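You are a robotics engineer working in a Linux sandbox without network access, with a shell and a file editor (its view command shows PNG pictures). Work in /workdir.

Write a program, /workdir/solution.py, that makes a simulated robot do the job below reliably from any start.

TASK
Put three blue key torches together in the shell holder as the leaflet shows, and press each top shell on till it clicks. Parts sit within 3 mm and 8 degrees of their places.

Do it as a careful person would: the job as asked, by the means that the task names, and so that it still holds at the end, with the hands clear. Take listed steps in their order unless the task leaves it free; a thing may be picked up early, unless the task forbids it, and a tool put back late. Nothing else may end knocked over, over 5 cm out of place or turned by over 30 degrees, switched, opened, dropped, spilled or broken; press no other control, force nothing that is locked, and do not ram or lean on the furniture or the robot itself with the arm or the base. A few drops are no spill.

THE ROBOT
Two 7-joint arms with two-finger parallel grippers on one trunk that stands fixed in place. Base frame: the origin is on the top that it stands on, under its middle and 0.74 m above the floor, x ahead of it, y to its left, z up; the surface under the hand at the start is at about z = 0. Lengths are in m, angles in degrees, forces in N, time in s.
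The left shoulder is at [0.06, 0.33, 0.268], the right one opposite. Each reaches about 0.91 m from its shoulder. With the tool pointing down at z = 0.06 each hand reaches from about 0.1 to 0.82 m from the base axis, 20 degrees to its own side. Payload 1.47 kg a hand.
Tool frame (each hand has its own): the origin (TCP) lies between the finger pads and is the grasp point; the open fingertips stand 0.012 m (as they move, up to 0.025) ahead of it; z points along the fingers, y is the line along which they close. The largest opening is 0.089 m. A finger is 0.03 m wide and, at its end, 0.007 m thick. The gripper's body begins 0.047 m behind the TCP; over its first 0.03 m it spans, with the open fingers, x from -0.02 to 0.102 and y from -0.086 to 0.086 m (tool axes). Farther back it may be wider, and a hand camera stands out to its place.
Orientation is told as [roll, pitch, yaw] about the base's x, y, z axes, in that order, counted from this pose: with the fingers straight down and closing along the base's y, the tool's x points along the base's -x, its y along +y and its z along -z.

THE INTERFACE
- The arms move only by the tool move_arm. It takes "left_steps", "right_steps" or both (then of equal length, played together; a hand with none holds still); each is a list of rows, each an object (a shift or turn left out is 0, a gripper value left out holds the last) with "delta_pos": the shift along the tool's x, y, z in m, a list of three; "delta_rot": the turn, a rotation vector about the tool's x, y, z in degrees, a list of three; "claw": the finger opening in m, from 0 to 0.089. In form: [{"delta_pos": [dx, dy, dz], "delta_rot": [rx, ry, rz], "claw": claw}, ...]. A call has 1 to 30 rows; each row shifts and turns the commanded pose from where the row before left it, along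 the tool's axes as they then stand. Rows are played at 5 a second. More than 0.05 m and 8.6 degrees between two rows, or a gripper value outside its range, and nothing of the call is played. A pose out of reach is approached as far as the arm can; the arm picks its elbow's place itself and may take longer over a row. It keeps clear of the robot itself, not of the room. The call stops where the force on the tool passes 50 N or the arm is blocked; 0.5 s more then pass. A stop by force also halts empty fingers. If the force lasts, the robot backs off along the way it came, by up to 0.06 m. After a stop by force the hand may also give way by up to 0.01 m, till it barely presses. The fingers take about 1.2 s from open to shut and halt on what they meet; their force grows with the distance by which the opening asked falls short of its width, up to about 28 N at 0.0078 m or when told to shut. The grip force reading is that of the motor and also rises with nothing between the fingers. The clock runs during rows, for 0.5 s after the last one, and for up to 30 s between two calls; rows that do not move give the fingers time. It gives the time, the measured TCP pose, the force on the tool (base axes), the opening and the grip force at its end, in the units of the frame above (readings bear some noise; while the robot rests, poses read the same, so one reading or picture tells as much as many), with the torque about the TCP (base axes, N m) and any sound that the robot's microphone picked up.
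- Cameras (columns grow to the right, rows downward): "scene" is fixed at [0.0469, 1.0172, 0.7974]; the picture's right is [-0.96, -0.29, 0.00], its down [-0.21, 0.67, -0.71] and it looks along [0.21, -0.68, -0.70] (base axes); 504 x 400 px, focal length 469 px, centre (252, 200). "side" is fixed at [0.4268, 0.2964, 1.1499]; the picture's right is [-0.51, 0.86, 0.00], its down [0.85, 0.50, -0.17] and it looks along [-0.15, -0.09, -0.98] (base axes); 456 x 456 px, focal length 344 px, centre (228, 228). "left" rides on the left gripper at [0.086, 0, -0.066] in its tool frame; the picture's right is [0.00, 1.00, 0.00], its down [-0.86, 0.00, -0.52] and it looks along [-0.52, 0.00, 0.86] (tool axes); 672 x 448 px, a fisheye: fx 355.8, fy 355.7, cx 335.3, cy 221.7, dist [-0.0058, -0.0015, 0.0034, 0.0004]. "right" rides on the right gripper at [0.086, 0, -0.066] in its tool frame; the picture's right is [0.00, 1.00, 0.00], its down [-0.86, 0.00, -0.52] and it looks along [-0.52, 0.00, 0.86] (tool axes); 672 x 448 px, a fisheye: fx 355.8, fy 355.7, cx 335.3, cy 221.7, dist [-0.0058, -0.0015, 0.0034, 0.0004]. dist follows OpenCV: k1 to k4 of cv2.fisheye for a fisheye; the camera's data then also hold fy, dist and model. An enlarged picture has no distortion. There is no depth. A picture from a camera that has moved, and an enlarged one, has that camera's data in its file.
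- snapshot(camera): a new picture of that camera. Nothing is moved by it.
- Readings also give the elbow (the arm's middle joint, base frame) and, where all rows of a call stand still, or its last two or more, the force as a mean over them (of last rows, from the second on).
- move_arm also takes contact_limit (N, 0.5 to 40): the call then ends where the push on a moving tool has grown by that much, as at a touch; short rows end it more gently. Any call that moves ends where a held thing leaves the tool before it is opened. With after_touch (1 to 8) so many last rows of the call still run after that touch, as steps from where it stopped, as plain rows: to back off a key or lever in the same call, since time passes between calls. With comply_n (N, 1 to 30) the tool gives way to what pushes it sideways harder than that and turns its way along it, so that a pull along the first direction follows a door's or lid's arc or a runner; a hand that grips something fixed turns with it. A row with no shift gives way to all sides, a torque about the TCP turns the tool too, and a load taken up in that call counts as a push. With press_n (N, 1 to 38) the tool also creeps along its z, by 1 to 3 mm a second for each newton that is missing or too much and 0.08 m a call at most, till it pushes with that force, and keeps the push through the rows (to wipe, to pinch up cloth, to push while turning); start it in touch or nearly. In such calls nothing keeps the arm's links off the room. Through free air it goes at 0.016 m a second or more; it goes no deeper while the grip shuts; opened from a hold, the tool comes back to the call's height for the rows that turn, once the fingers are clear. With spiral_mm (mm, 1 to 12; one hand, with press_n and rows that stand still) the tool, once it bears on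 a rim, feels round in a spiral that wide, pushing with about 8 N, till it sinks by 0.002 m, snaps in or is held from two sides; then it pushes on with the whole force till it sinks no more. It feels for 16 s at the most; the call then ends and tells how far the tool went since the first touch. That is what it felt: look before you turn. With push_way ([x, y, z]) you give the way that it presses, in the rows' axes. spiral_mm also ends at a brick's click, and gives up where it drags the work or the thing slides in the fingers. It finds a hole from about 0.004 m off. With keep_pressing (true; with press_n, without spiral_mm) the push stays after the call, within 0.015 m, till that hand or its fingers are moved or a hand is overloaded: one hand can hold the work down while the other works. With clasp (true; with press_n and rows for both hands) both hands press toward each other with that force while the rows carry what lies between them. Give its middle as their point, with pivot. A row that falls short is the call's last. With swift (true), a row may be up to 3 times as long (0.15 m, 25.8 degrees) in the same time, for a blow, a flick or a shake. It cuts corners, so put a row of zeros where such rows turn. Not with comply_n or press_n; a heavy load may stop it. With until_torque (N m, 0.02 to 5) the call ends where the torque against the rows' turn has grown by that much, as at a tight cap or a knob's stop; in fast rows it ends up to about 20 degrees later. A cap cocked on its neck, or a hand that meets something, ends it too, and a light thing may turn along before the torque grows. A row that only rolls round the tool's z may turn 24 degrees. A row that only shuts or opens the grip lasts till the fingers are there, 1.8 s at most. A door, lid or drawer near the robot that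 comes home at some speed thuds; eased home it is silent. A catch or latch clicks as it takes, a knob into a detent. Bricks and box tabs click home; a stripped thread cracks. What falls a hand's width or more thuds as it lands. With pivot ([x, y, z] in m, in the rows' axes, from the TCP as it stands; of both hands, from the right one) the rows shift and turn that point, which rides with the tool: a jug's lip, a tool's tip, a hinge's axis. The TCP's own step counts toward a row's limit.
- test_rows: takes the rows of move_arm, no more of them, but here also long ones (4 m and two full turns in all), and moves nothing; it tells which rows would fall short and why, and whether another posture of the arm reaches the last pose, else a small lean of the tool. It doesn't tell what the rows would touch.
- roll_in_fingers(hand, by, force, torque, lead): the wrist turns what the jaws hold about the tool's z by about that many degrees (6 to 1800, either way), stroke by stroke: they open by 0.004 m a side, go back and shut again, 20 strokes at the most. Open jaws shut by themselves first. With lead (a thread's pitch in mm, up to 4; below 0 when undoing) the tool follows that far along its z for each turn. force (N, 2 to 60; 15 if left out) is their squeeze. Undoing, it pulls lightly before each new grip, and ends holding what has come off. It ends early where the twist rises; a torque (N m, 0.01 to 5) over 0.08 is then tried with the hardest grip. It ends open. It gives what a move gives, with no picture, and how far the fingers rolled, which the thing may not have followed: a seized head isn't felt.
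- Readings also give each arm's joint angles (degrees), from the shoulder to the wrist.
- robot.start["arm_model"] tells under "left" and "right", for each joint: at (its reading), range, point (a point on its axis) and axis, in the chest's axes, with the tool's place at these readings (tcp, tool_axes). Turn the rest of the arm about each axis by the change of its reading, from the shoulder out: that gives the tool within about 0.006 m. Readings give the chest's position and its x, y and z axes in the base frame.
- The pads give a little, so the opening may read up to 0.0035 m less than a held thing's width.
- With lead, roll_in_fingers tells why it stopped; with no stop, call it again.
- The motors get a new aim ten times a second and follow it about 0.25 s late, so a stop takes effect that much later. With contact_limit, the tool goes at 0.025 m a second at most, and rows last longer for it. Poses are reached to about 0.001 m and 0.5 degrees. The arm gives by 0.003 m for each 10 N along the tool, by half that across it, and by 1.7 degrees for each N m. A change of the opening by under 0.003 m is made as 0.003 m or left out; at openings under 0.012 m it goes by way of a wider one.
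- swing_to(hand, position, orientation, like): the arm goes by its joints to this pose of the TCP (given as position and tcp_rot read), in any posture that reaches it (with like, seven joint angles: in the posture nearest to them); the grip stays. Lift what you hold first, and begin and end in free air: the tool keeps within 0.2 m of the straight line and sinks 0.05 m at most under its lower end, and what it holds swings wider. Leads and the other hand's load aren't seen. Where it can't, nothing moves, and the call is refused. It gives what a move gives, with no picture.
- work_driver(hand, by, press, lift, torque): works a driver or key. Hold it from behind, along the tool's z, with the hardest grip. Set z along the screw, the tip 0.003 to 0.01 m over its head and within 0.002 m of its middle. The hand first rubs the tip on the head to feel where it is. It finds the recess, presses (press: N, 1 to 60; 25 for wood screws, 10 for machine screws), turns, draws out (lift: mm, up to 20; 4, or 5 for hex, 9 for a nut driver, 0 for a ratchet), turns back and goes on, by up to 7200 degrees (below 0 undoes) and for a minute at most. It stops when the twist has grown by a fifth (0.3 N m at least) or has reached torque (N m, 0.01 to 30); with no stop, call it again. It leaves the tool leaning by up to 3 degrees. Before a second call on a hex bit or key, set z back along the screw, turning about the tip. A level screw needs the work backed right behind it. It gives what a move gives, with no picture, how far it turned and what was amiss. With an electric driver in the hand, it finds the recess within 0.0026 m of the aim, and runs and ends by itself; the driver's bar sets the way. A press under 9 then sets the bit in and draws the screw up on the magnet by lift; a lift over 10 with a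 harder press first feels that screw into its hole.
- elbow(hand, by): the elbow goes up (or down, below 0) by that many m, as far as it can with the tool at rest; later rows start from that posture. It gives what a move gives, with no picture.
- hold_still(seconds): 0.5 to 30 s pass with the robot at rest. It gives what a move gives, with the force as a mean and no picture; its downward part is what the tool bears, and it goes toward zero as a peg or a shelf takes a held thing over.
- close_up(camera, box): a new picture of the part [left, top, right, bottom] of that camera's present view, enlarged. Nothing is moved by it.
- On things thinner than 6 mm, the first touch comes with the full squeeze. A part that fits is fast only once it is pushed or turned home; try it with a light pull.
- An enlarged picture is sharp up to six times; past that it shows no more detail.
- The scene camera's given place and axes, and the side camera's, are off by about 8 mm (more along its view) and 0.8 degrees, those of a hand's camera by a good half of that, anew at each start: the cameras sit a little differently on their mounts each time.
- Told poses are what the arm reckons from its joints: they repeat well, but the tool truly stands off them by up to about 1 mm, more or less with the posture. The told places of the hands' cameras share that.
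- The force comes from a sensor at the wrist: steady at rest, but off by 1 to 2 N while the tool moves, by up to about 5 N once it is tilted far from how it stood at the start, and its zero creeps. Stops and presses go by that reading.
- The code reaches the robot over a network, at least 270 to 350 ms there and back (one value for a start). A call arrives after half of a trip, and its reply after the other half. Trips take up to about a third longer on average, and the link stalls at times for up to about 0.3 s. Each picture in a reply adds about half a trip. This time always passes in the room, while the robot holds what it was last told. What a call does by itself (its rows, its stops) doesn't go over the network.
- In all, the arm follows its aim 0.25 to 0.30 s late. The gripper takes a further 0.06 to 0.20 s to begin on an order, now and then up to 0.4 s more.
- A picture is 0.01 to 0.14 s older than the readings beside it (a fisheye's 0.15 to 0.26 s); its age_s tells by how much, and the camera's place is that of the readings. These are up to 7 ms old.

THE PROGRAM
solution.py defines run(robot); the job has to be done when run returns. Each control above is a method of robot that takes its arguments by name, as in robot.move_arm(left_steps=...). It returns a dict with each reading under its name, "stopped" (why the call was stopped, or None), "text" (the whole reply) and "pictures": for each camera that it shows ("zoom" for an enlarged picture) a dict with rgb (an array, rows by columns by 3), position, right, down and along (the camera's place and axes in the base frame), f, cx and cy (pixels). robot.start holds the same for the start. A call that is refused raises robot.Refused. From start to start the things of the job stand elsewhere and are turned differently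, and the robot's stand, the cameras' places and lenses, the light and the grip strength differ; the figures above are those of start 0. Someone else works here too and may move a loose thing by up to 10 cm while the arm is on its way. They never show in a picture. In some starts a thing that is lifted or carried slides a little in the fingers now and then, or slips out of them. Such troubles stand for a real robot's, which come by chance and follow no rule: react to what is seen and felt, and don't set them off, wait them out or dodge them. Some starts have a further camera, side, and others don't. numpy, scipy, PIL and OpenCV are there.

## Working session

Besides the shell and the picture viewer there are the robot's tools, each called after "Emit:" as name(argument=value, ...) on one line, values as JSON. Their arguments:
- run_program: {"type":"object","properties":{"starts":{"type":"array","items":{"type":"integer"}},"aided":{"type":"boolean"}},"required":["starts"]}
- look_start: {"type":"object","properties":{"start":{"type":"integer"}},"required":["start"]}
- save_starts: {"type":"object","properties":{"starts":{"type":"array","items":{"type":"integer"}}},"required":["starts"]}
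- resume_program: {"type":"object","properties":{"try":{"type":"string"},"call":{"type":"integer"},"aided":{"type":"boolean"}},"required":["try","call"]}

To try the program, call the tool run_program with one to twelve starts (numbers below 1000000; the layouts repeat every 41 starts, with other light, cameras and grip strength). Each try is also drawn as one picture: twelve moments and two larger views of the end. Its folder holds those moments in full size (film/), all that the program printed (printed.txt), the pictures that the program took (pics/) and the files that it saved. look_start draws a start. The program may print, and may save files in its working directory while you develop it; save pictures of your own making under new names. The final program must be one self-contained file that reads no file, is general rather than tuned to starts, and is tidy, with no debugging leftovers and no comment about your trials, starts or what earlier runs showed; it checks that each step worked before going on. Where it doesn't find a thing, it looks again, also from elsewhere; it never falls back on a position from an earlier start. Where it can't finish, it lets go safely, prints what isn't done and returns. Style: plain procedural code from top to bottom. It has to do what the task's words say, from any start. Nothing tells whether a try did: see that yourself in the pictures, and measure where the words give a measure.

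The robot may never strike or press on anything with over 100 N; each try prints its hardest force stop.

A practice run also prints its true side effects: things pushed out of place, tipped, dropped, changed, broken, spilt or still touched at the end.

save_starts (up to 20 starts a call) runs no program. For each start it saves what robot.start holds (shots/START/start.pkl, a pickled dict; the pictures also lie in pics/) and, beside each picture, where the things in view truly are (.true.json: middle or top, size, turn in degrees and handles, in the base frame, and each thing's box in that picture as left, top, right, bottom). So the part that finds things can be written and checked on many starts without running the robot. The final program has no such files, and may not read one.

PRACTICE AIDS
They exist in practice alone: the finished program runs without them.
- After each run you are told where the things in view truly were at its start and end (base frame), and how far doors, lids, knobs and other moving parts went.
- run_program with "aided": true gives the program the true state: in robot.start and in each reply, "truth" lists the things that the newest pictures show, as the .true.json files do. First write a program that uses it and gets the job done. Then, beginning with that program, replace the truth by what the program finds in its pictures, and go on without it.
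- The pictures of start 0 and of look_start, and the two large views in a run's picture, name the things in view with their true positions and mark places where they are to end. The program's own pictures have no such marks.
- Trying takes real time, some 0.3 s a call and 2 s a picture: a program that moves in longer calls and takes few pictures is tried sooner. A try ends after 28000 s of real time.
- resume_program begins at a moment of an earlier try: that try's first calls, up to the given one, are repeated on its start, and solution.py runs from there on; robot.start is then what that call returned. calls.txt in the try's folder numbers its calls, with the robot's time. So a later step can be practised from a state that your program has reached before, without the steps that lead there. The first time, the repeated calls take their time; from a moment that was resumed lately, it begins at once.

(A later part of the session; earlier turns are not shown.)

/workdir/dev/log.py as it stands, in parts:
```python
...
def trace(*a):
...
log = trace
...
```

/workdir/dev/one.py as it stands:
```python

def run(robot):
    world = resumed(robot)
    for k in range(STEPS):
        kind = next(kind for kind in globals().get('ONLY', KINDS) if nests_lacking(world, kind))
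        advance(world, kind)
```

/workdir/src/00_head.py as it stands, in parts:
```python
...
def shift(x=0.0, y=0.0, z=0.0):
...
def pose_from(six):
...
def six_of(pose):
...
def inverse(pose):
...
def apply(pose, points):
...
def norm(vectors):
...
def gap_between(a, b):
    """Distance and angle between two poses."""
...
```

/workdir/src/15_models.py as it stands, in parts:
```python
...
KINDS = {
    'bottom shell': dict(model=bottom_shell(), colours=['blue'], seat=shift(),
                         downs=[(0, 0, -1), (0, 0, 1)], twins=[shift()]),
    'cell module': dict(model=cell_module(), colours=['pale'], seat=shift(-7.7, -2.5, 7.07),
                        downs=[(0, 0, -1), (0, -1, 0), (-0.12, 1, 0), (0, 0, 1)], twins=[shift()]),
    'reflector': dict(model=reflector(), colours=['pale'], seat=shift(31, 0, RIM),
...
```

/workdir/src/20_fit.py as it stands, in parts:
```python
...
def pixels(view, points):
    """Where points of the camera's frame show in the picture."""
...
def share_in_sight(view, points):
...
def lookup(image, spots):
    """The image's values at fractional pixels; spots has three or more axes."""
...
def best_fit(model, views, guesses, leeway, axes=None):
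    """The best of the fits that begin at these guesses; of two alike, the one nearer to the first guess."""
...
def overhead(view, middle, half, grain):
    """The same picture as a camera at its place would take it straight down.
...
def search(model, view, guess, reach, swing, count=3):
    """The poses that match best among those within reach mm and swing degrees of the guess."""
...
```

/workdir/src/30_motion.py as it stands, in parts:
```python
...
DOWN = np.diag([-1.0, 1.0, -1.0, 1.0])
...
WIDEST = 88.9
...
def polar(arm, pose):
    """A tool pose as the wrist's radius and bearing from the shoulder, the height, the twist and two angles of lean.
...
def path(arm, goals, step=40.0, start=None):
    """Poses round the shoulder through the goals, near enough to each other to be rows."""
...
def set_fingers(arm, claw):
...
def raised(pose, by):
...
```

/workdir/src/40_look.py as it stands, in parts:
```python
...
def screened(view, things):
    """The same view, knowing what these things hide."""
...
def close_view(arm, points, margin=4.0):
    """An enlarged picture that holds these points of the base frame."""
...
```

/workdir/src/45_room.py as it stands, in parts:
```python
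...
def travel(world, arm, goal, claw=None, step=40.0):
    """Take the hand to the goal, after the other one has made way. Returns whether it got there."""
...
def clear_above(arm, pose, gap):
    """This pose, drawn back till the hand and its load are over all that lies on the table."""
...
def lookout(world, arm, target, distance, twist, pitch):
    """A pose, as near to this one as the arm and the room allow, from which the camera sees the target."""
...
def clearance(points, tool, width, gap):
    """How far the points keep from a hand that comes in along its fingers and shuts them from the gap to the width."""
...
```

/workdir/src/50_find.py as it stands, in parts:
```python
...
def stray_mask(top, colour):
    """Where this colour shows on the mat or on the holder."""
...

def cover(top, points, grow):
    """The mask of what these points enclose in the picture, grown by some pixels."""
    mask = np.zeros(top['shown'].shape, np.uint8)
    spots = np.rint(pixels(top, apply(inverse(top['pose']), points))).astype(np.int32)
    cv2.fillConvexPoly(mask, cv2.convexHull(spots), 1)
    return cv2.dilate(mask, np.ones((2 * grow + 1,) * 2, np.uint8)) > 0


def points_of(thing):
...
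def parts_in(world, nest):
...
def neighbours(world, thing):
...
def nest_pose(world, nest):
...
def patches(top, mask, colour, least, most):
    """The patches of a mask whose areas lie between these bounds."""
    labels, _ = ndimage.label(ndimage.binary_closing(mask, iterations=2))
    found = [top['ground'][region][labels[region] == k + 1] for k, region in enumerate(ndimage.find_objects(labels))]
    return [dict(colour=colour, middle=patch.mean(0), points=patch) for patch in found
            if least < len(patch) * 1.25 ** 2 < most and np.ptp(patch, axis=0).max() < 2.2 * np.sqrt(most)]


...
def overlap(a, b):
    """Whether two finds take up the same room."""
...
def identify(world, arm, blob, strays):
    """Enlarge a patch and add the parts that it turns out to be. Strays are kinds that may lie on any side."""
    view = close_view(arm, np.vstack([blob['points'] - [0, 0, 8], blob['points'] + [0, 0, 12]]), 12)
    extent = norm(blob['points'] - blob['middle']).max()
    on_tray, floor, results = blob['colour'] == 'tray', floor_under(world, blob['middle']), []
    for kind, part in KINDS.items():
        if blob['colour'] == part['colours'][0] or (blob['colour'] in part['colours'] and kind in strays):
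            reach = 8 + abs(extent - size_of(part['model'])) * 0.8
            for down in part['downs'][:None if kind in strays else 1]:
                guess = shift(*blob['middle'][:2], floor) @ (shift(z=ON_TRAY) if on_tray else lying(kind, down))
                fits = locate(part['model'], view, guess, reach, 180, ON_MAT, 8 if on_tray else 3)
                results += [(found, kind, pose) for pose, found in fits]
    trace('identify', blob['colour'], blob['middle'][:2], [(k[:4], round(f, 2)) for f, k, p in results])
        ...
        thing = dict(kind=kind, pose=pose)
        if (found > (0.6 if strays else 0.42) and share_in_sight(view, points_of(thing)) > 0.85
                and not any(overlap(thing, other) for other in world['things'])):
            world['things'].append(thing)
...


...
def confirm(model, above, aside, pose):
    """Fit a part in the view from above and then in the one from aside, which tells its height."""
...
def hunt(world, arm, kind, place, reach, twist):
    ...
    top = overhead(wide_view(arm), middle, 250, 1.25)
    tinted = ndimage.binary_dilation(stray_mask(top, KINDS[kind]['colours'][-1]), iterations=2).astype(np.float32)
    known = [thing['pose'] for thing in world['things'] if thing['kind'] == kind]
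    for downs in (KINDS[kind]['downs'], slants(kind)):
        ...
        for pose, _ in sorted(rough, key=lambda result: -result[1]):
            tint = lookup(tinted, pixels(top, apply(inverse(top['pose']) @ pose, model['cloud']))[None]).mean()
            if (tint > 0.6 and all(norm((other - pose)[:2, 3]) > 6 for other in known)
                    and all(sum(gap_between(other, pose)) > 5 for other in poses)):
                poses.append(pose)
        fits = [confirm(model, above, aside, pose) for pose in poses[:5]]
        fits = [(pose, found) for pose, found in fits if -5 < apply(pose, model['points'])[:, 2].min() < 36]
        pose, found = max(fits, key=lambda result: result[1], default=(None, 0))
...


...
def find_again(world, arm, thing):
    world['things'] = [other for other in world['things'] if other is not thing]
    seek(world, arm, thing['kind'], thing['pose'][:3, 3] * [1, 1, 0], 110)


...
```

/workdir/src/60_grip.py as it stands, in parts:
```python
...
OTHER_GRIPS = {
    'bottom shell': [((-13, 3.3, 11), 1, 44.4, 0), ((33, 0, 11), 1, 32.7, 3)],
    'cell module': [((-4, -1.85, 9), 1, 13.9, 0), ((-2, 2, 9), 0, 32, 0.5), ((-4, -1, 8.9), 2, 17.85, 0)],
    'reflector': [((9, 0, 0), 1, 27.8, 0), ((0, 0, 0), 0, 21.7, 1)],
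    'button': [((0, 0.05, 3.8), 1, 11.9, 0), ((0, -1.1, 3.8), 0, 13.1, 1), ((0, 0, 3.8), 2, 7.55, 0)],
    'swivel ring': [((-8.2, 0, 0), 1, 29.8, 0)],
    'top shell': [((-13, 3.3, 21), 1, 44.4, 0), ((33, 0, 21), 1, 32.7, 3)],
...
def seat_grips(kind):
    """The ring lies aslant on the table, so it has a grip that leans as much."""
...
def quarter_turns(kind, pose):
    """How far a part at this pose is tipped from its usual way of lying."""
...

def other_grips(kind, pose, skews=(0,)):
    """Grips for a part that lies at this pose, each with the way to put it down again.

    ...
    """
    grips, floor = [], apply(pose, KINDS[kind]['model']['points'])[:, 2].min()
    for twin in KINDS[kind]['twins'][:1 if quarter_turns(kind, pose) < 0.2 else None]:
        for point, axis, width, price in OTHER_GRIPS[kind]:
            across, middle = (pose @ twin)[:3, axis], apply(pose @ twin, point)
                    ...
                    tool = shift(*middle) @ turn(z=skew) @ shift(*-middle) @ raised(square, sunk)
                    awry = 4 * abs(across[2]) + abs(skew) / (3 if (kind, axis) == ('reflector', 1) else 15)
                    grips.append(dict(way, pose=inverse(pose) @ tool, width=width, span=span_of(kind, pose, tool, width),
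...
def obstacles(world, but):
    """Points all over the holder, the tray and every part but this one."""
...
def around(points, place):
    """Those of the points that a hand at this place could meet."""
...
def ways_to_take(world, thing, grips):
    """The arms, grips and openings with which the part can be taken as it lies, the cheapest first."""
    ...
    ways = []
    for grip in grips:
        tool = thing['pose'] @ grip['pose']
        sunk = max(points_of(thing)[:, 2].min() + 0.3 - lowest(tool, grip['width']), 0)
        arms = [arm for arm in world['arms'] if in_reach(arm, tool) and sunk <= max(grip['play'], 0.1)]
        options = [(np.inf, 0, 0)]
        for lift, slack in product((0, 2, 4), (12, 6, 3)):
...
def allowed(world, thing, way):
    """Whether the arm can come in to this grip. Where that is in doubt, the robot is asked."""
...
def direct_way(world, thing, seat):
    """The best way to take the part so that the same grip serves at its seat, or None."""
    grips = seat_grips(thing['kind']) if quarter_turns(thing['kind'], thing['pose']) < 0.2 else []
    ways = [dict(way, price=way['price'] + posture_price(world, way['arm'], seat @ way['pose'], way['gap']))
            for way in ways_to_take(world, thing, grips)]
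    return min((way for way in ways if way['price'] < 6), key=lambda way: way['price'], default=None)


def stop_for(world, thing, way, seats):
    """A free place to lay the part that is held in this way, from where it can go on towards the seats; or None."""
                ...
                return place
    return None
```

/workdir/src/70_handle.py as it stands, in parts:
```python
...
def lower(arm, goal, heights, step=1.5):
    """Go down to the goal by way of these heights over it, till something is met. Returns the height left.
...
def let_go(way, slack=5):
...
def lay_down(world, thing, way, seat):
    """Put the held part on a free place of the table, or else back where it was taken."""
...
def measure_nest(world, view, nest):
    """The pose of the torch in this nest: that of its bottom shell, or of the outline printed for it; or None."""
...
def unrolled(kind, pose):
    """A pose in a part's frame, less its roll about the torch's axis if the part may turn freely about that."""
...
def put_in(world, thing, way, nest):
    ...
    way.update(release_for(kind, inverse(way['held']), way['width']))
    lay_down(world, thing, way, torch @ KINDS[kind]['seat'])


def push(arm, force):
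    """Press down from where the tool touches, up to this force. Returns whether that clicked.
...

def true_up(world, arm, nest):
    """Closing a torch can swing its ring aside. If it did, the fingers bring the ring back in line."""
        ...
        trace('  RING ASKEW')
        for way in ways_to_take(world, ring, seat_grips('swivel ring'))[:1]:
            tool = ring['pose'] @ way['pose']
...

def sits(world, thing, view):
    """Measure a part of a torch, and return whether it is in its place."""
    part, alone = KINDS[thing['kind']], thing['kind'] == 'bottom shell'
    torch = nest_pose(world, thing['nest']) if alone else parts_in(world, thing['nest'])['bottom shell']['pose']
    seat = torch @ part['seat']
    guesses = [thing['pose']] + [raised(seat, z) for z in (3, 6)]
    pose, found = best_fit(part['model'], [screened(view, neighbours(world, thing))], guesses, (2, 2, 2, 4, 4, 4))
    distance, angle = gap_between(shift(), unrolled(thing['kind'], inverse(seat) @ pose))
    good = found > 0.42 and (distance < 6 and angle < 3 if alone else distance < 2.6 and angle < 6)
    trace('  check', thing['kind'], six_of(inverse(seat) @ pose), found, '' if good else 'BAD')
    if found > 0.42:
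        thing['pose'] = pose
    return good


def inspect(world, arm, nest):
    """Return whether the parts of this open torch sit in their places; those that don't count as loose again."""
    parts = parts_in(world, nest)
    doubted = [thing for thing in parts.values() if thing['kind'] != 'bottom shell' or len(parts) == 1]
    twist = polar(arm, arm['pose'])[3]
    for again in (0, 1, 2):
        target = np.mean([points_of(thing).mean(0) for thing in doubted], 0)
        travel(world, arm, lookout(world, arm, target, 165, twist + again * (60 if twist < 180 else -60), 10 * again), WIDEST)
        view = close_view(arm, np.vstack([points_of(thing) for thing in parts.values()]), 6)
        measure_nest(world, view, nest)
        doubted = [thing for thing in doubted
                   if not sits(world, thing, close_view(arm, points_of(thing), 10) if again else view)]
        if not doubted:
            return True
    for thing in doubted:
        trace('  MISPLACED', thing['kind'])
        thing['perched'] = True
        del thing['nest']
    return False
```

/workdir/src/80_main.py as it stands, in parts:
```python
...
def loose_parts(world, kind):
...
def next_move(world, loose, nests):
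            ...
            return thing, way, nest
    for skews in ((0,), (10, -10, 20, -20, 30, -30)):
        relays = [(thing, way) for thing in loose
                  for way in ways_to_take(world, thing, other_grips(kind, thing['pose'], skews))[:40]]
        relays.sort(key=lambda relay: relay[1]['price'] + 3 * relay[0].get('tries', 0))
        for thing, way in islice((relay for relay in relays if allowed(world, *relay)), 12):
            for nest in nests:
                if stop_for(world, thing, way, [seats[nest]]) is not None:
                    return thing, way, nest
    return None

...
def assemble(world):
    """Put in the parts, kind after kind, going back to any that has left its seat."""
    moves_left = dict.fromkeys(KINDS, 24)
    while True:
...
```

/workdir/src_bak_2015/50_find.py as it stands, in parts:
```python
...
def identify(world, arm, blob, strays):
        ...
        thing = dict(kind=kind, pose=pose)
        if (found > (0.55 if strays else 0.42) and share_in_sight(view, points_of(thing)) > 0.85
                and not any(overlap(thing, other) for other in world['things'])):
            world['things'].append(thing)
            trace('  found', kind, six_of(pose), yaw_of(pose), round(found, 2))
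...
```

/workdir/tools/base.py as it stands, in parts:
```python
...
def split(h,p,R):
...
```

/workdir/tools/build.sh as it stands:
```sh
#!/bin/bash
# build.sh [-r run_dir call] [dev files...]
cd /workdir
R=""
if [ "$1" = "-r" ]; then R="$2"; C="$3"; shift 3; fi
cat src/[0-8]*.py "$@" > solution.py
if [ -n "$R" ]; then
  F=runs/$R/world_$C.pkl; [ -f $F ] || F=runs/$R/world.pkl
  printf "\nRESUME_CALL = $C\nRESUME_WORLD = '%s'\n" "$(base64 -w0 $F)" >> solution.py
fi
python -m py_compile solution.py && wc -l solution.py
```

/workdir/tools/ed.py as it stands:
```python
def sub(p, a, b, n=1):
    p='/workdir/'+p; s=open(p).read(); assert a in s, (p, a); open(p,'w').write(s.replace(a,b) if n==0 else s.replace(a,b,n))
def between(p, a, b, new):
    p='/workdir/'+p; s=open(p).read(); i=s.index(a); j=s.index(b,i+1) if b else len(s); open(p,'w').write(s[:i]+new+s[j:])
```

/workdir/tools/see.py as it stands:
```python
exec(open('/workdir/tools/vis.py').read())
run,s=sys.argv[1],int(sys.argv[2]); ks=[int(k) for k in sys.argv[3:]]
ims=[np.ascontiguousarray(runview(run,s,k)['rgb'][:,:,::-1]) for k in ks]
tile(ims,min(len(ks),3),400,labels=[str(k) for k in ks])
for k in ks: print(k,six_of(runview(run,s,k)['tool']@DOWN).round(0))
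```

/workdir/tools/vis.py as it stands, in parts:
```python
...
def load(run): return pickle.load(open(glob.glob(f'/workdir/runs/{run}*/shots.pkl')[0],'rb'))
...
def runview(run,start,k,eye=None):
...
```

```bash
cd /workdir; sed -n 423,450p runs/067_start82/log.txt | sed 's/  */ /g; s/\[ /[/g' | grep -v "opened" | cut -c1-170; sed -n 232,256p runs/067_start85/log.txt | sed 's/  */ /g; s/\[ /[/g' | cut -c1-120; python - <<'E'
exec(open('/workdir/tools/vis.py').read())
w=pickle.load(open('runs/067_start82/world_570.pkl','rb'))
print([six_of(t) for t in w['trays']], six_of(w['holder']))
ring=loose_parts(w,'swivel ring')[0]; print(six_of(ring['pose']))
E
python tools/see.py 067 82 112 121
```

```text
swivel ring to 2 left price 8.57 relay
[123] look swivel ring left [332.48 112.25 3.12 -1.18 -5.36 -29.13] moved [-0.1 -1.12 0.17 0.26 0.57 -0.5 ] [0.77, 0.77, 0.6]
 lower 5 [-0.09 0.33 5.03] [0.16 0.07 -0.04] [-0.8 0.2 0.8] 35.9
 lower -9 [0.41 0.23 3.83] [0.1 0.07 0.05] [-1.3 0.3 1.2] 35.9
 gripped 4.57 35.9 [-0.7 0.2 0.5] [0.31 0.33 4.93]
 GRIP FAILED
=== saved at call 579 cpu 162.19
swivel ring to 2 right price 9.15 relay
[124] look swivel ring right [333.49 110.68 3. -1.45 -5.33 -29.24] moved [1.63 -0.88 -0.27 -0.27 -0.04 -0.1 ] [0.77, 0.77, 0.56]
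 lower 5 [-0.24 0.32 5.16] [0.05 0.16 0.2 ] [-0.1 0.3 -0.6] 35.9
 lower -9 [-0.04 0.32 3.66] [0.05 0.16 0.2 ] [-0.2 0. -0.2] 35.9
 gripped 4.39 35.9 [0. 0.2 -0.7] [-0.24 0.32 4.56]
 GRIP FAILED
=== saved at call 592 cpu 163.66
swivel ring to 2 right price 9.32 relay
 unwind right None [-15.8, 64.3, 72.2, 106.0, -28.7, 59.9, -87.4] [554.86 39.85 77.93 290.87 -0.06 36. ]
[125] look swivel ring right [332.44 111.78 3.14 -0.05 -2.36 -29.29] moved [-1.43 0.45 0.28 0.59 3.19 -0.06] [0.64, 0.64, 0.54]
 lower 5 [-0.16 -0.34 4.77] [0.06 0.21 0.04] [0.1 0.4 -0.7] 35.9
 lower -9 [0.54 -0.54 3.67] [-0. 0.11 0.12] [0.1 0.1 -0.1] 35.9
 gripped 4.73 35.9 [0.1 0.4 -0.8] [-0.66 -0.24 4.77]
 GRIP FAILED
=== saved at call 606 cpu 165.15
 asked right [541.99 43.08 28.92 287.81 0.58 36. ] 29.8 32.89 15.0 every row is in reach
swivel ring to 2 right price 15.0 relay
[126] look swivel ring right [332.76 111.72 2.98 0.98 -1.35 -29.2 ] moved [0.3 0.1 -0.17 0.74 1.23 0.08] [0.67, 0.66, 0.56]
[82] identify pale [423.53 254.72] [('cell', (0.21)), ('cell', (0.21)), ('cell', (0.19)), ('cell', (0.21)), ('cell', (0.
[83] identify pale [511.06 187.58] [('cell', (0.15)), ('cell', (0.14)), ('cell', (0.14)), ('cell', (0.41)), ('cell', (0.
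[84] [85] identify pale [291.46 567.77] [('cell', (0.11)), ('cell', (0.09)), ('cell', (0.08)), ('cell', (0.17)), ('cell'
[86] [87] identify pale [424.79 175.46] [('cell', (0.19)), ('cell', (0.19)), ('cell', (0.17)), ('cell', (0.56)), ('cell'
 found cell module [429.81 158.46 15.97 -74.9 67.01 -73.52] -89.99 0.61
cell module to 2 left price 12.06 relay
 unwind left None [-75.4, -41.5, 97.6, 133.4, 53.5, 56.0, 76.5] [423.21 -24.8 74.32 294.67 -1.18 0. ]
[88] look cell module left [427.97 161.96 14.55 -69.72 69.41 -69.49] moved [-3.65 1.05 -1.82 0.89 0.03 6.13] [0.37, 0.34
[89] [90] identify pale [512.8 188.59] [('cell', (0.32)), ('cell', (0.28)), ('cell', (0.25)), ('cell', (0.58)), ('cell',
[91] identify pale [425.5 255.78] [('cell', (0.44)), ('cell', (0.43)), ('cell', (0.42)), ('cell', (0.4)), ('cell', (0.29
[92] identify pale [424.55 338.01] [('cell', (0.24)), ('cell', (0.21)), ('cell', (0.19)), ('cell', (0.6)), ('cell', (0.5
 found cell module [446.23 344.4 16.75 68.84 -69.57 -68.69] -89.91 0.6
 TRUE [([376.0, 268.0, 24.0], -1.0, 0), ([522.0, 189.0, 13.0], -178.0, 90), ([378.0, 187.0, 24.0], 0.0, 0)]
=== saved at call 343 cpu 119.35
cell module to 2 left price 12.96 relay
[93] look cell module left [456.75 350.05 17.59 74.58 -74.39 -66.26] moved [-5.63 0.91 -10.53 6.95 -0.35 -1.06] [0.2, 0.
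=== saved at call 345 cpu 121.64
cell module to 2 left price 7.56 relay
[94] look cell module left [431.74 345.97 17.53 73.69 73.98 66.31] moved [4.17 3. 24.81 0.69 -178.45 20.63] [0.16, 0.37,
[95] [96] identify pale [373.5 346.66] [('cell', (0.23)), ('cell', (0.23)), ('cell', (0.19)), ('cell', (0.22)), ('cell',
[97] identify pale [424.69 204.61] [('cell', (0.32)), ('cell', (0.32)), ('cell', (0.25)), ('cell', (0.45)), ('cell', (0.
[98] identify pale [514.46 188.53] [('cell', (0.23)), ('cell', (0.2)), ('cell', (0.16)), ('cell', (0.4)), ('cell', (0.3)
[99] [100] [101] confirm [524.64 180.09 14.86 -19.12 117.6 124.9 ] 0.56 0.35 rise -8.07 turned 4.14
 confirm [525.23 180.07 28.06 -91.34 -8.46 -6.99] 0.49 0.5 rise 0.04 turned 22.13
 confirm [522.99 197.46 16.41 3.17 123. -126.1 ] 0.49 0.43 rise 0.41 turned 15.07
[array([270.66, -40.13,  -1.03,   0.41,  -0.1 ,   0.64]), array([270.1 ,  15.67,  -1.32,   0.31,  -0.19,   0.63]), array([269.7 ,  71.79,  -1.09,   0.17,  -0.27,   0.77])] [384.63 270.71   8.28   0.06  -0.21   0.21]
[333.12 113.18   2.95  -1.6   -5.84 -28.64]
112 [349. 209. 243. -42.   9. 151.]
121 [320. 287.  99. -11.   6. 119.]
```

View /workdir/v/m.png

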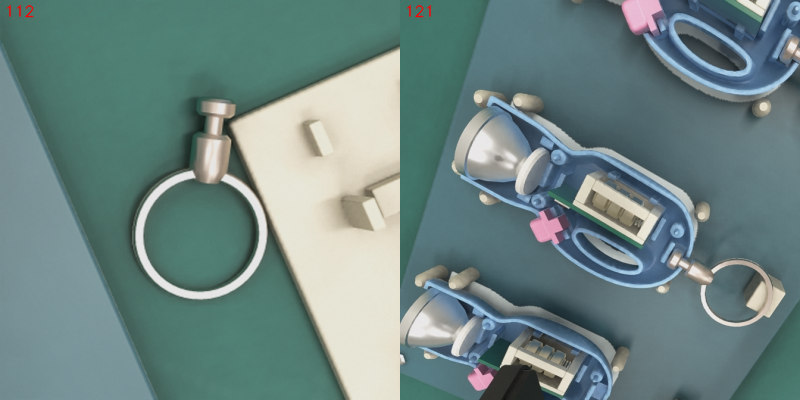

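```bash
cd /workdir; sed -n '/^def overhead/,/^def /p' src/20_fit.py; python - <<'E'
exec(open('tools/ed.py').read())
# tint check
sub('src/50_find.py','''def cover(top, points, grow):''','''def tint(top, mask, kind, pose):
    """The share of a part at this pose that falls on the mask."""
    spots = pixels(top, apply(inverse(top['pose']) @ pose, KINDS[kind]['model']['cloud']))
    return lookup(ndimage.binary_dilation(mask, iterations=2).astype(np.float32), spots[None]).mean()


def cover(top, points, grow):''')
sub('src/50_find.py','''    tinted = ndimage.binary_dilation(stray_mask(top, KINDS[kind]['colours'][-1]), iterations=2).astype(np.float32)
''','''    mask = stray_mask(top, KINDS[kind]['colours'][-1])
''')
sub('src/50_find.py','''            tint = lookup(tinted, pixels(top, apply(inverse(top['pose']) @ pose, model['cloud']))[None]).mean()
            if (tint > 0.6 and all(norm((other - pose)[:2, 3]) > 6 for other in known)
                    and all(sum(gap_between(other, pose)) > 5 for other in poses)):
                poses.append(pose)
        fits = [confirm(model, above, aside, pose) for pose in poses[:5]]
''','''            if (len(poses) < 5 and all(norm((other - pose)[:2, 3]) > 6 for other in known)
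                    and all(sum(gap_between(other, pose)) > 5 for other in poses) and tint(top, mask, kind, pose) > 0.6):
                poses.append(pose)
        fits = [confirm(model, above, aside, pose) for pose in poses]
''')
sub('src/50_find.py',"dict(colour=colour, middle=patch.mean(0), points=patch)","dict(colour=colour, middle=patch.mean(0), points=patch, top=top)")
E
cat > /tmp/t.py <<'E'
exec(open('/workdir/tools/vis.py').read())
import re
for d in sorted(glob.glob('/workdir/runs/0[56]*_start*')):
    run,s=os.path.basename(d).split('_start')
    if not os.path.exists(d+'/log.txt') or int(run)<50: continue
    L=open(d+'/log.txt').read().split('\n'); started=False; wide=None
    meta=pickle.load(open(d+'/meta.pkl','rb')) if os.path.exists(d+'/meta.pkl') else None
    for i,l in enumerate(L):
        if 'saved at call' in l or 'LOST' in l: started=True
        if started and l.startswith('  found'):
            ks=[int(k) for k in re.findall(r'\[(\d+)\] ',L[i-1][:40])]
            if not ks: continue
            k=ks[-1]
            while meta[k]['f']>400: k-=1
            kind=re.match(r'  found ([a-z ]+) \[',l).group(1); six=np.array(re.search(r'\[(.*)\]',l).group(1).split(),float)
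            try: v=runview(run,int(s),k)
            except Exception as e: print('skip',run,s); continue
            top=overhead(v, np.r_[v['pose'][:2, 3], 8.0], 440, 1.25)
            print(run,s,k,kind,six.round(0),l.split()[-1],'tint',round(tint(top,stray_mask(top,KINDS[kind]['colours'][-1]),kind,pose_from(six)),2))
E
python /tmp/t.py
```

```text
def overhead(view, middle, half, grain):
    """The same picture as a camera at its place would take it straight down.

    It shows a square round the middle, with grain mm to a pixel at the middle's height.
    """
    place = view['pose'][:3, 3]
    steps = np.arange(-half, half + grain / 2, grain)
    ground = middle + np.stack(np.broadcast_arrays(steps, -steps[:, None], 0.0), -1)
    seen = apply(inverse(view['pose']), ground)
    spots = pixels(view, seen)
    coarser = grain * view['f'] / norm(middle - place)
    image = cv2.GaussianBlur(view['image'], (0, 0), max(0.5 * coarser - 0.4, 0.01))
    free = np.ones(image.shape[:2], np.uint8)
    for triangle in view['screens']:
        cv2.fillConvexPoly(free, np.rint(pixels(view, triangle)).astype(np.int32), 0)
    shown = in_picture(view, seen) & (lookup(free, spots) > 0)
    pose = shift(*place) @ turn(x=180)
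    return dict(f=(place[2] - middle[2]) / grain, centre=((place - ground[0, 0]) * [1, -1, 0])[:2] / grain,
                image=lookup(image, spots), faint=view['faint'] + 3, pose=pose, ground=ground, shown=shown,
                size=np.array(shown.shape), screens=apply(inverse(pose) @ view['pose'], view['screens']))


def search(model, view, guess, reach, swing, count=3):
050 41 84 button [205. 481.   0.   0.  -0. 103.] 0.84 tint 1.0
050 42 51 bottom shell [ 662.  242.   -0.   -0.    0. -179.] 0.66 tint 1.0
050 44 41 bottom shell [483. 506.   0.   0.  -0.  58.] 0.64 tint 1.0
050 45 52 cell module [358. 488.  -1.  -0.  -0. 100.] 0.85 tint 1.0
050 45 55 cell module [424. 428.  -1.  -0.   0. 102.] 0.84 tint 0.95
050 45 93 button [290. 291.   6.  66.  81. -87.] 0.76 tint 1.0
050 45 121 top shell [301. -86. -15.   1.   0.  15.] 0.89 tint 1.0
057 49 46 bottom shell [ 481.  515.    1.   -0.    1. -124.] 0.67 tint 1.0
057 52 77 reflector [ 381. -143.   12.    1.  -14.   13.] 0.73 tint 0.94
057 53 89 button [ 28. 247.  -1.   0.   0.  93.] 0.68 tint 0.99
057 53 118 top shell [ 308. -314.   32.  121. -133.   -0.] 0.74 tint 1.0
057 53 121 top shell [ 310. -381.   33. -136.  118.    3.] 0.66 tint 1.0
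057 53 143 top shell [285. 538. -15.   0.   0.   2.] 0.88 tint 0.81
057 53 147 top shell [ 329.  443.  -15.    0.   -0. -126.] 0.88 tint 0.98
058 53 1 top shell [ 317. -377.   33.  144. -107.   -4.] 0.67 tint 1.0
059 53 6 top shell [402. 281. -15.   1.  -0.   8.] 0.88 tint 1.0
065 55 84 button [ 453.  409.   -0.   -0.   -0. -167.] 0.8 tint 1.0
065 56 45 bottom shell [ 373.   43.   29.  113. -140.   -1.] 0.89 tint 1.0
065 56 62 bottom shell [453. 404.   1.  -0.  -0.  40.] 0.75 tint 1.0
065 56 73 cell module [ 201. -106.   -1.   -0.   -1.  -85.] 0.8 tint 1.0
065 56 80 cell module [286. 370.  -0.   0.   0. -53.] 0.87 tint 1.0
065 59 48 bottom shell [454. 328.   1.  -0.  -0. -11.] 0.67 tint 1.0
066 56 3 bottom shell [ 364.  209.    1.   -0.    0. -158.] 0.77 tint 1.0
067 82 60 cell module [425. 230.   7.   0.  -0.  33.] 0.89 tint 0.98
067 82 64 cell module [402. 424.  -0.   0.  -0.  10.] 0.82 tint 0.98
067 82 81 reflector [373.  67.  11.  -8. -12. -64.] 0.7 tint 0.99
067 82 111 swivel ring [333. 113.   3.  -2.  -6. -29.] 0.64 tint 1.0
067 82 146 top shell [ 450.   97.   33. -178.  -22.   -0.] 0.73 tint 1.0
067 85 45 bottom shell [226. 459.   1.  -1.  -0. -96.] 0.62 tint 1.0
067 85 61 cell module [521. 180.  10.  -5. 128. 124.] 0.68 tint 1.0
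067 85 68 cell module [185. 483.  -0.  -0.  -0. -82.] 0.8 tint 0.97
067 85 86 cell module [430. 158.  16. -75.  67. -74.] 0.61 tint 0.32
067 85 89 cell module [446. 344.  17.  69. -70. -69.] 0.6 tint 0.46
067 85 113 reflector [377. 232.  18.  41.  83. -41.] 0.77 tint 0.98
067 85 173 swivel ring [380. 152.  11.  -2.  -7. -19.] 0.8 tint 1.0
067 88 39 bottom shell [435. 331.   1.   0.  -0. 172.] 0.72 tint 1.0
067 88 56 cell module [422. 208.  14. -90.   2. -12.] 0.79 tint 1.0
067 91 61 cell module [473. 203.   9.  70. -68. -68.] 0.78 tint 1.0
067 91 92 button [452. 327.   6. -79. -54.  53.] 0.92 tint 1.0
067 91 121 swivel ring [228.  54.   3.  -0.  -5.  -5.] 0.7 tint 1.0
067 91 129 top shell [393.  41. -16.   0.   1.   0.] 0.83 tint 1.0
```

```bash
cd /workdir; cat runs/0{50,57,65}_start*/log.txt | grep " nest [0-9]" | awk '{print $NF}' | sort -n | head -8 | tr '\n' ' '; python - <<'E'
exec(open('tools/ed.py').read())
sub('src/50_find.py','''        if (found > (0.6 if strays else 0.42) and share_in_sight(view, points_of(thing)) > 0.85
                and not any(overlap(thing, other) for other in world['things'])):''','''        if (found > (0.55 if strays else 0.42) and share_in_sight(view, points_of(thing)) > 0.85
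                and not any(overlap(thing, other) for other in world['things'])
                and (not strays or tint(blob['top'], stray_mask(blob['top'], KINDS[kind]['colours'][-1]), kind, pose) > 0.7)):''')
sub('src/50_find.py',"thing['pose'][:3, 3] * [1, 1, 0], 110)","thing['pose'][:3, 3] * [1, 1, 0], 160)")
sub('src/60_grip.py',"'swivel ring': [((-8.2, 0, 0), 1, 29.8, 0)],","'swivel ring': [((-8.2, 0, 0), 1, 29.8, 0), ((0, 0, 0), 0, 46.1, 3)],")
sub('src/60_grip.py',"else 15)","else 10)")
sub('src/60_grip.py','''    for grip in grips:
        tool = thing['pose'] @ grip['pose']
''','''    for grip in grips:
        if sum(way['price'] < grip['price'] for way in ways) >= 40:
            break
        tool = thing['pose'] @ grip['pose']
''')
sub('src/60_grip.py',"""take the part so that the same grip serves at its seat, or None.\"\"\"
    grips = seat_grips(thing['kind']) if quarter_turns(thing['kind'], thing['pose']) < 0.2 else []
""","""take the part so that the same grip serves at its seat, or None.

    A top shell that lies on a torch has to go first, so that the torch can be looked into.
    \"\"\"
    kind = thing['kind']
    grips = [] if quarter_turns(kind, thing['pose']) > 0.2 or kind == 'top shell' and thing.get('perched') else seat_grips(kind)
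""")
between('src/80_main.py',"    for skews in ((0,)","    return None\n\n\ndef nests_lacking","""    relays = [(thing, way) for thing in loose
              for way in ways_to_take(world, thing, other_grips(kind, thing['pose'], (0, 10, -10, 20, -20, 30, -30)))[:60]]
    relays.sort(key=lambda relay: relay[1]['price'] + 3 * relay[0].get('tries', 0))
    for thing, way in islice((relay for relay in relays if allowed(world, *relay)), 16):
        for nest in nests:
            if stop_for(world, thing, way, [seats[nest]]) is not None:
                return thing, way, nest
""")
sub('src/60_grip.py',">= 40:",">= 60:")
sub('src/80_main.py',"dict.fromkeys(KINDS, 24)","dict.fromkeys(KINDS, 36)")
sub('src/70_handle.py','''    lay_down(world, thing, way, torch @ KINDS[kind]['seat'])
''','''    lay_down(world, thing, way, torch @ KINDS[kind]['seat'])
    if parts_in(world, nest):
        inspect(world, arm, nest)
''')
sub('src/70_handle.py','''def true_up(world, arm, nest):''','''def square_up(world, thing, seat):
    """Bring a part back in line by shutting the fingers where it should be."""
    thing['pose'] = seat
    for way in ways_to_take(world, thing, seat_grips(thing['kind']))[:1]:
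        arm, tool, gap = way['arm'], seat @ way['pose'], way['width'] + 16
        if travel(world, arm, clear_above(arm, tool, gap), gap):
            if lower(arm, tool, (14, 0), 4) < 3:
                set_fingers(arm, way['width'] - (thing['kind'] == 'bottom shell'))
            let_go(way, 10)


def true_up(world, arm, nest):''')
between('src/70_handle.py',"        for way in ways_to_take(world, ring, seat_grips","\n\ndef sits","        square_up(world, ring, ring['pose'])\n")
between('src/70_handle.py',"def sits(",None,'''def sits(world, thing, view):
    """Measure a part of a torch, and return whether it is in its place."""
    part, shell = KINDS[thing['kind']], parts_in(world, thing['nest'])['bottom shell']
    seat = nest_pose(world, thing['nest']) if thing is shell else shell['pose'] @ part['seat']
    guesses = [thing['pose']] + [raised(seat, z) for z in (3, 6)]
    pose, found = best_fit(part['model'], [screened(view, neighbours(world, thing))], guesses, (2, 2, 2, 4, 4, 4))
    distance, angle = gap_between(shift(), unrolled(thing['kind'], inverse(seat) @ pose))
    good = found > 0.42 and (distance < 6 and angle < 4.5 if thing is shell else distance < 2.6 and angle < 6)
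    trace('  check', thing['kind'], six_of(inverse(seat) @ pose), found, '' if good else 'BAD')
    if found > 0.42:
        thing['pose'] = pose
    return good


def inspect(world, arm, nest):
    """Return whether the parts of this open torch sit in their places; those that don't count as loose again."""
    parts = parts_in(world, nest)
    shell, doubted = parts['bottom shell'], list(parts.values())
    twist = polar(arm, arm['pose'])[3]
    for again in (0, 1, 2):
        target = np.mean([points_of(thing).mean(0) for thing in doubted], 0)
        travel(world, arm, lookout(world, arm, target, 165, twist + again * (60 if twist < 180 else -60), 10 * again), WIDEST)
        view = close_view(arm, np.vstack([points_of(thing) for thing in parts.values()]), 6)
        measure_nest(world, view, nest)
        if doubted[0] is shell and not sits(world, shell, view):
            if again < 2:
                trace('  SQUARE UP')
                square_up(world, shell, nest_pose(world, nest))
            continue
        doubted = [thing for thing in doubted if thing is not shell
                   and not sits(world, thing, close_view(arm, points_of(thing), 10) if again else view)]
        if not doubted:
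            return True
    for thing in doubted:
        trace('  MISPLACED', thing['kind'])
        thing['perched'] = True
        del thing['nest']
    return False
''')
E
cat runs/0{50,57,65}_start*/log.txt | grep "check bottom" | sed 's/.*\[//; s/\]//' | awk '{r=sqrt($4*$4+$5*$5); if(r>m)m=r; y=sqrt($6*$6); if(y>my)my=y} END{print "max tilt",m,"max yaw",my}';  cat runs/0{50,57,65}_start*/log.txt | grep " nest [0-9]" | sed 's/.*\[//; s/\]//' | awk '{y=sqrt($6*$6); if(y>my)my=y; d=sqrt($1*$1+$2*$2+$3*$3); if(d>md)md=d} END{print "nest max yaw",my,"dist",md}'
```

```text
0.42 0.58 0.6 0.6 0.6 0.6 0.6 0.6 max tilt 0.636396 max yaw 0.73
nest max yaw 1.6 dist 2.87785
```

```bash
cd /workdir; python - <<'E'
exec(open('tools/ed.py').read())
between('src/70_handle.py',"def inspect(",None,'''def inspect(world, arm, nest):
    """Return whether the parts of this open torch sit in their places; those that don't count as loose again."""
    parts = parts_in(world, nest)
    shell, doubted = parts['bottom shell'], list(parts.values())
    twist = polar(arm, arm['pose'])[3]
    for again in (0, 1, 2):
        target = np.mean([points_of(thing).mean(0) for thing in doubted], 0)
        travel(world, arm, lookout(world, arm, target, 165, twist + again * (60 if twist < 180 else -60), 10 * again), WIDEST)
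        view = close_view(arm, np.vstack([points_of(thing) for thing in parts.values()]), 6)
        measure_nest(world, view, nest)
        if all(thing is not shell for thing in doubted) or sits(world, dict(shell), view):
            doubted = [thing for thing in doubted if thing is not shell
                       and not sits(world, thing, close_view(arm, points_of(thing), 10) if again else view)]
        elif again < 2:
            trace('  SQUARE UP')
            square_up(world, shell, nest_pose(world, nest))
        if not doubted:
            return True
    for thing in doubted:
        trace('  MISPLACED', thing['kind'])
        thing['perched'] = True
        del thing['nest']
    return False
''')
between('src/70_handle.py',"def sits(","def inspect(",'''def sits(world, thing, view):
    """Measure a part of a torch, and return whether it is in its place."""
    part, outer = KINDS[thing['kind']], thing['kind'] == 'bottom shell'
    torch = nest_pose(world, thing['nest']) if outer else parts_in(world, thing['nest'])['bottom shell']['pose']
    seat = torch @ part['seat']
    guesses = [thing['pose']] + [raised(seat, z) for z in (3, 6)]
    pose, found = best_fit(part['model'], [screened(view, neighbours(world, thing))], guesses, (2, 2, 2, 4, 4, 4))
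    distance, angle = gap_between(shift(), unrolled(thing['kind'], inverse(seat) @ pose))
    good = found > 0.42 and (distance < 6 and angle < 3.5 if outer else distance < 2.6 and angle < 6)
    trace('  check', thing['kind'], six_of(inverse(seat) @ pose), found, '' if good else 'BAD')
    if found > 0.42 and not (good and outer):
        thing['pose'] = pose
    return good


''')
sub('src/70_handle.py',"sits(world, dict(shell), view)","sits(world, shell, view)")
E
echo "STEPS=3" > /tmp/n.py; tools/build.sh -r 067_start88 277 dev/log.py /tmp/n.py dev/one.py
```

```text
1973 solution.py
```

Emit:
resume_program(try="067_start88", call=277, aided=true)

```text
start 88: the program ran to its end; ended at 760 s after 78 calls; force stops 0; side effects: none; picture: runs/068_start88/film.png
truly, at the start (base frame, m): bottom shell middle [0.603, 0.453, 0.01], turned -4.0 degrees; cell module middle [0.346, 0.348, 0.009], turned 97.0 degrees; lamp reflector middle [0.334, 0.023, 0.011], turned -84.0 degrees; large button middle [0.245, 0.402, 0.004], turned 92.0 degrees; swivel ring middle [0.268, -0.029, 0.013], turned 0.0 degrees; bottom shell middle [0.24, 0.229, 0.01], turned 43.0 degrees; cell module middle [0.139, 0.406, 0.009], turned -85.0 degrees; lamp reflector middle [0.158, 0.084, 0.012], turned -140.0 degrees; large button middle [0.15, 0.2, 0.004], turned -161.0 degrees; swivel ring middle [0.268, -0.085, 0.013], turned 0.0 degrees; bottom shell middle [0.563, 0.558, 0.01], turned -21.0 degrees; cell module middle [0.24, 0.529, 0.009], turned 58.0 degrees; lamp reflector middle [0.235, 0.11, 0.012], turned 72.0 degrees; large button middle [0.497, 0.418, 0.004], turned -145.0 degrees; swivel ring middle [0.268, -0.141, 0.013], turned 0.0 degrees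; top shell middle [0.403, -0.264, 0.008], turned 116.0 degrees
truly, at the end (base frame, m): bottom shell middle [0.384, 0.094, 0.018], turned 0.0 degrees; cell module middle [0.377, 0.168, 0.024], turned 0.0 degrees; lamp reflector middle [0.334, 0.023, 0.011], turned -84.0 degrees; large button middle [0.245, 0.402, 0.004], turned 92.0 degrees; swivel ring middle [0.268, -0.029, 0.013], turned 0.0 degrees; bottom shell middle [0.385, 0.173, 0.018], turned -1.0 degrees; cell module middle [0.288, 0.36, 0.009], turned 1.0 degrees; lamp reflector middle [0.158, 0.084, 0.012], turned -140.0 degrees; large button middle [0.15, 0.2, 0.004], turned -161.0 degrees; swivel ring middle [0.268, -0.085, 0.013], turned 0.0 degrees; bottom shell middle [0.384, 0.253, 0.018], turned 0.0 degrees; cell module middle [0.376, 0.088, 0.024], turned 0.0 degrees; lamp reflector middle [0.235, 0.11, 0.012], turned 72.0 degrees; large button middle [0.497, 0.418, 0.004], turned -145.0 degrees; swivel ring middle [0.268, -0.141, 0.013], turned 0.0 degrees; top shell middle [0.403, -0.264, 0.008], turned 116.0 degrees
```

```bash
cd /workdir; cat runs/068_start88/log.txt | sed 's/  */ /g; s/\[ /[/g' | grep -v "asked\|opened" | cut -c1-150 | grep -A14 "GIVING" | head -40
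```

```text
 GIVING UP THIS GRIP
 lower 5 [0.26 -0.1 5.01] [0.05 -0. 0.12] [0.3 -0.3 0.4] 14.1
 lower -6 [0.26 0. -0.19] [0.05 0.1 0.12] [0.5 -0.1 1. ] 14.1
 laid cell module [230.11 179.78 -0.2 -0.05 0.1 0.06]
[3] nest 1 [0.29 -2.6 -2.33 -0.73 -0.22 2.22] 0.28
 check bottom shell [-0.35 -5.07 1.4 -11.63 0.48 2.69] 0.68 BAD
 SQUARE UP
 lower 0 [-0.42 -0.03 -0.15] [-0.21 0.18 0.18] [0.6 -0.1 0.4] 60.9
[4] nest 1 [0.63 -1.77 0.68 -3.34 0.2 0.65] 0.6
 check bottom shell [0.66 -2. 0.53 -4.05 0.13 0.66] 0.63 BAD
 SQUARE UP
 lower 0 [-0.12 0.37 -0.25] [0.09 0.08 -0.12] [0.5 -0.3 0.3] 60.9
[5] nest 1 [0.89 0.34 0.06 0.41 0.06 -0.53] 0.67
 check bottom shell [0.89 0.4 0.1 0.65 0.06 -0.53] 0.67 
=== saved at call 313 cpu 5.22
```

```bash
cd /workdir; echo "STEPS=3" > /tmp/n.py; tools/build.sh -r 067_start82 570 dev/log.py /tmp/n.py dev/one.py
```

```text
1973 solution.py
```

Emit:
resume_program(try="067_start82", call=570, aided=true)

```text
start 82: the program ran to its end; ended at 1290 s after 30 calls; force stops 0; side effects: none; picture: runs/069_start82/film.png
truly, at the start (base frame, m): bottom shell middle [0.299, 0.538, 0.01], turned 149.0 degrees; cell module middle [0.462, 0.151, 0.009], turned 101.0 degrees; lamp reflector middle [0.245, 0.347, 0.012], turned -34.0 degrees; large button middle [0.395, 0.118, 0.004], turned 59.0 degrees; swivel ring middle [0.268, 0.071, 0.013], turned 0.0 degrees; bottom shell middle [0.493, 0.687, 0.01], turned -55.0 degrees; cell module middle [0.174, 0.293, 0.009], turned 59.0 degrees; lamp reflector middle [0.161, 0.054, 0.012], turned 130.0 degrees; large button middle [0.161, 0.561, 0.004], turned 88.0 degrees; swivel ring middle [0.268, 0.015, 0.013], turned 0.0 degrees; bottom shell middle [0.421, 0.503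, 0.01], turned 121.0 degrees; cell module middle [0.113, 0.612, 0.009], turned 93.0 degrees; lamp reflector middle [0.451, -0.147, 0.012], turned 31.0 degrees; large button middle [0.148, 0.477, 0.004], turned -86.0 degrees; swivel ring middle [0.268, -0.041, 0.013], turned 0.0 degrees; top shell middle [0.179, 0.201, 0.008], turned -159.0 degrees
truly, at the end (base frame, m): bottom shell middle [0.385, 0.192, 0.018], turned 1.0 degrees; cell module middle [0.378, 0.347, 0.024], turned 0.0 degrees; lamp reflector middle [0.416, 0.349, 0.024], turned 0.0 degrees; large button middle [0.393, 0.205, 0.024], turned -38.0 degrees; swivel ring middle [0.324, 0.275, 0.024], turned -1.0 degrees; bottom shell middle [0.385, 0.274, 0.018], turned -2.0 degrees; cell module middle [0.377, 0.268, 0.024], turned -3.0 degrees; lamp reflector middle [0.416, 0.27, 0.024], turned -2.0 degrees; large button middle [0.393, 0.287, 0.024], turned -42.0 degrees; swivel ring middle [0.324, 0.189, 0.024], turned 2.0 degrees; bottom shell middle [0.385, 0.353, 0.018], turned 0.0 degrees; cell module middle [0.377, 0.186, 0.024], turned 2.0 degrees; lamp reflector middle [0.416, 0.19, 0.024], turned 0.0 degrees; large button middle [0.393, 0.366, 0.024], turned -40.0 degrees; swivel ring middle [0.312, 0.116, 0.003], turned -16.0 degrees; top shell middle [0.179, 0.201, 0.008], turned -159.0 degrees
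```

```bash
cd /workdir; cat runs/069_start82/log.txt | sed 's/  */ /g; s/\[ /[/g' | grep -v "opened" | cut -c1-150 | head -40
```

```text
swivel ring to 2 left price 5.27 relay
[0] look swivel ring left [332.68 112.36 2.42 -2.22 -5.24 -28.87] moved [-0.05 -0.92 -0.54 -0.75 0.42 -0.2 ] [0.78, 0.78, 0.59]
 lower 5 [-0.16 0.37 4.88] [-0.05 -0.04 -0.13] [-1.2 0.4 0.4] 58.8
 lower -9 [0.14 0.27 -0.72] [-0.05 -0.03 -0.23] [-1.3 0.2 1.4] 59.3
 >> stopped in row 2 (left hand): the held thing left the tool; the commanded pose is now the measured one []
 gripped 1.23 38.0 [-1.08 0.59 5.79] [0.84 -1.23 2.88]
 GRIP FAILED
=== saved at call 580 cpu 2.36
swivel ring to 2 left price 5.44 relay
[1] look swivel ring left [330.1 112.81 2.19 -0.39 -5.1 -30.87] moved [-2.49 -0.86 0. 1.62 0.61 -2.06] [0.72, 0.72, 0.53]
 lower 5 [0.24 -0.06 5.49] [0.02 -0.1 0.14] [-0.9 0.5 0.7] 58.8
 lower -9 [0.14 -0.16 0.19] [-0.08 -0.09 0.24] [-1. 0.8 1.5] 59.3
 gripped 1.71 38.5 [-2.04 0.99 4.77] [0.74 -1.36 3.79]
 GRIP FAILED
=== saved at call 590 cpu 4.21
swivel ring to 2 left price 6.53 relay
[2] look swivel ring left [327.44 112.06 3.03 -1.61 -5.29 -27.16] moved [-1.81 -1.99 1.04 -0.95 -0.49 3.76] [0.75, 0.75, 0.57]
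 lower 5 [0.24 -0.93 4.89] [0.08 0.21 0.02] [-0.9 0.7 0.4] 59.3
 lower -9 [0.84 -0.43 -1.21] [0.18 0.31 0.03] [-1.2 0.8 1.3] 59.3
 >> stopped in row 1 (left hand): the held thing left the tool; the commanded pose is now the measured one []
 gripped 0.3 38.5 [-1.24 0.57 3.57] [-0.36 0.67 0.99]
 GRIP FAILED
=== saved at call 600 cpu 6.03
```

```bash
cd /workdir; cat > /tmp/t.py <<'E'
exec(open('/workdir/tools/vis.py').read())
w=pickle.load(open('runs/067_start82/world_570.pkl','rb'))
ring=loose_parts(w,'swivel ring')[0]
OTHER_GRIPS['swivel ring']=OTHER_GRIPS['swivel ring'][:1]
near=around(obstacles(w,ring),ring['pose'][:3,3])
for sk in (0,10,20,30,40,50,60,-10,-20,-30,-40,-50,-60):
    ws=ways_to_take(w,ring,other_grips('swivel ring',ring['pose'],(sk,)))
    if ws:
        x=ws[0]; tool=ring['pose']@x['pose']
        print(sk,round(x['price'],2),'span',round(x['span'],1),'gap',round(x['gap'],1),'room',round(clearance(near,tool,x['width'],x['gap']),1),six_of(tool@DOWN).round(0))
    else: print(sk,None)
E
python /tmp/t.py
```

```text
0 8.57 span 29.8 gap 35.8 room -0.7 [326. 117.  29.  32.  -8. 148.]
10 11.51 span 29.8 gap 32.8 room -0.6 [326. 117.  29.  -4. -24. -18.]
20 12.67 span 29.8 gap 32.8 room -0.9 [326. 117.  29.  -2. -24.  -9.]
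30 12.42 span 29.8 gap 32.8 room -0.8 [326. 117.  25.  -0.  -0.   1.]
40 13.14 span 29.8 gap 35.8 room -0.7 [ 320.  116.   29.   52.    5. -161.]
50 None
60 None
-10 11.6 span 29.8 gap 32.8 room -0.8 [326. 117.  29. -29.  10. 139.]
-20 10.59 span 29.8 gap 35.8 room -0.8 [326. 117.  29.  27. -12. 129.]
-30 13.01 span 29.8 gap 32.8 room 0.4 [326. 117.  29.  25. -14. 119.]
-40 6.7 span 29.8 gap 41.8 room 1.0 [326. 117.  29.  23. -16. 109.]
-50 6.81 span 37.9 gap 49.9 room 4.8 [325. 123.  29. -32.  26.  98.]
-60 7.21 span 56.5 gap 68.5 room 4.8 [326. 117.  29. -19. -19. -87.]
```

```bash
cd /workdir; python - <<'E'
exec(open('tools/ed.py').read())
sub('src/60_grip.py',"((0, 0, 0), 0, 46.1, 3)","((0, 0, 0), 0, 46.1, 7)")
sub('src/60_grip.py','''def other_grips(kind, pose, skews=(0,)):''','''def other_grips(kind, pose, askew=False):''')
sub('src/60_grip.py','''    grips, floor = [], apply(pose, KINDS[kind]['model']['points'])[:, 2].min()
''','''    grips, floor = [], apply(pose, KINDS[kind]['model']['points'])[:, 2].min()
    skews = (0,) + (10, -10, 20, -20, 30, -30) * askew + (40, -40, 50, -50, 60, -60) * (askew and kind == 'swivel ring')
''')
sub('src/60_grip.py',"abs(skew) / (3 if (kind, axis) == ('reflector', 1) else 10)","abs(skew) / {('reflector', 1): 3, ('swivel ring', 1): 25}.get((kind, axis), 10)")
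sub('src/80_main.py','''    relays = [(thing, way) for thing in loose
              for way in ways_to_take(world, thing, other_grips(kind, thing['pose'], (0, 10, -10, 20, -20, 30, -30)))[:60]]
''','''    relays = [(thing, way) for thing in loose for way in ways_to_take(world, thing, other_grips(kind, thing['pose'], True))[:60]]
''')
E
echo "STEPS=2" > /tmp/n.py; tools/build.sh -r 067_start82 570 dev/log.py /tmp/n.py dev/one.py
```

```text
1973 solution.py
```

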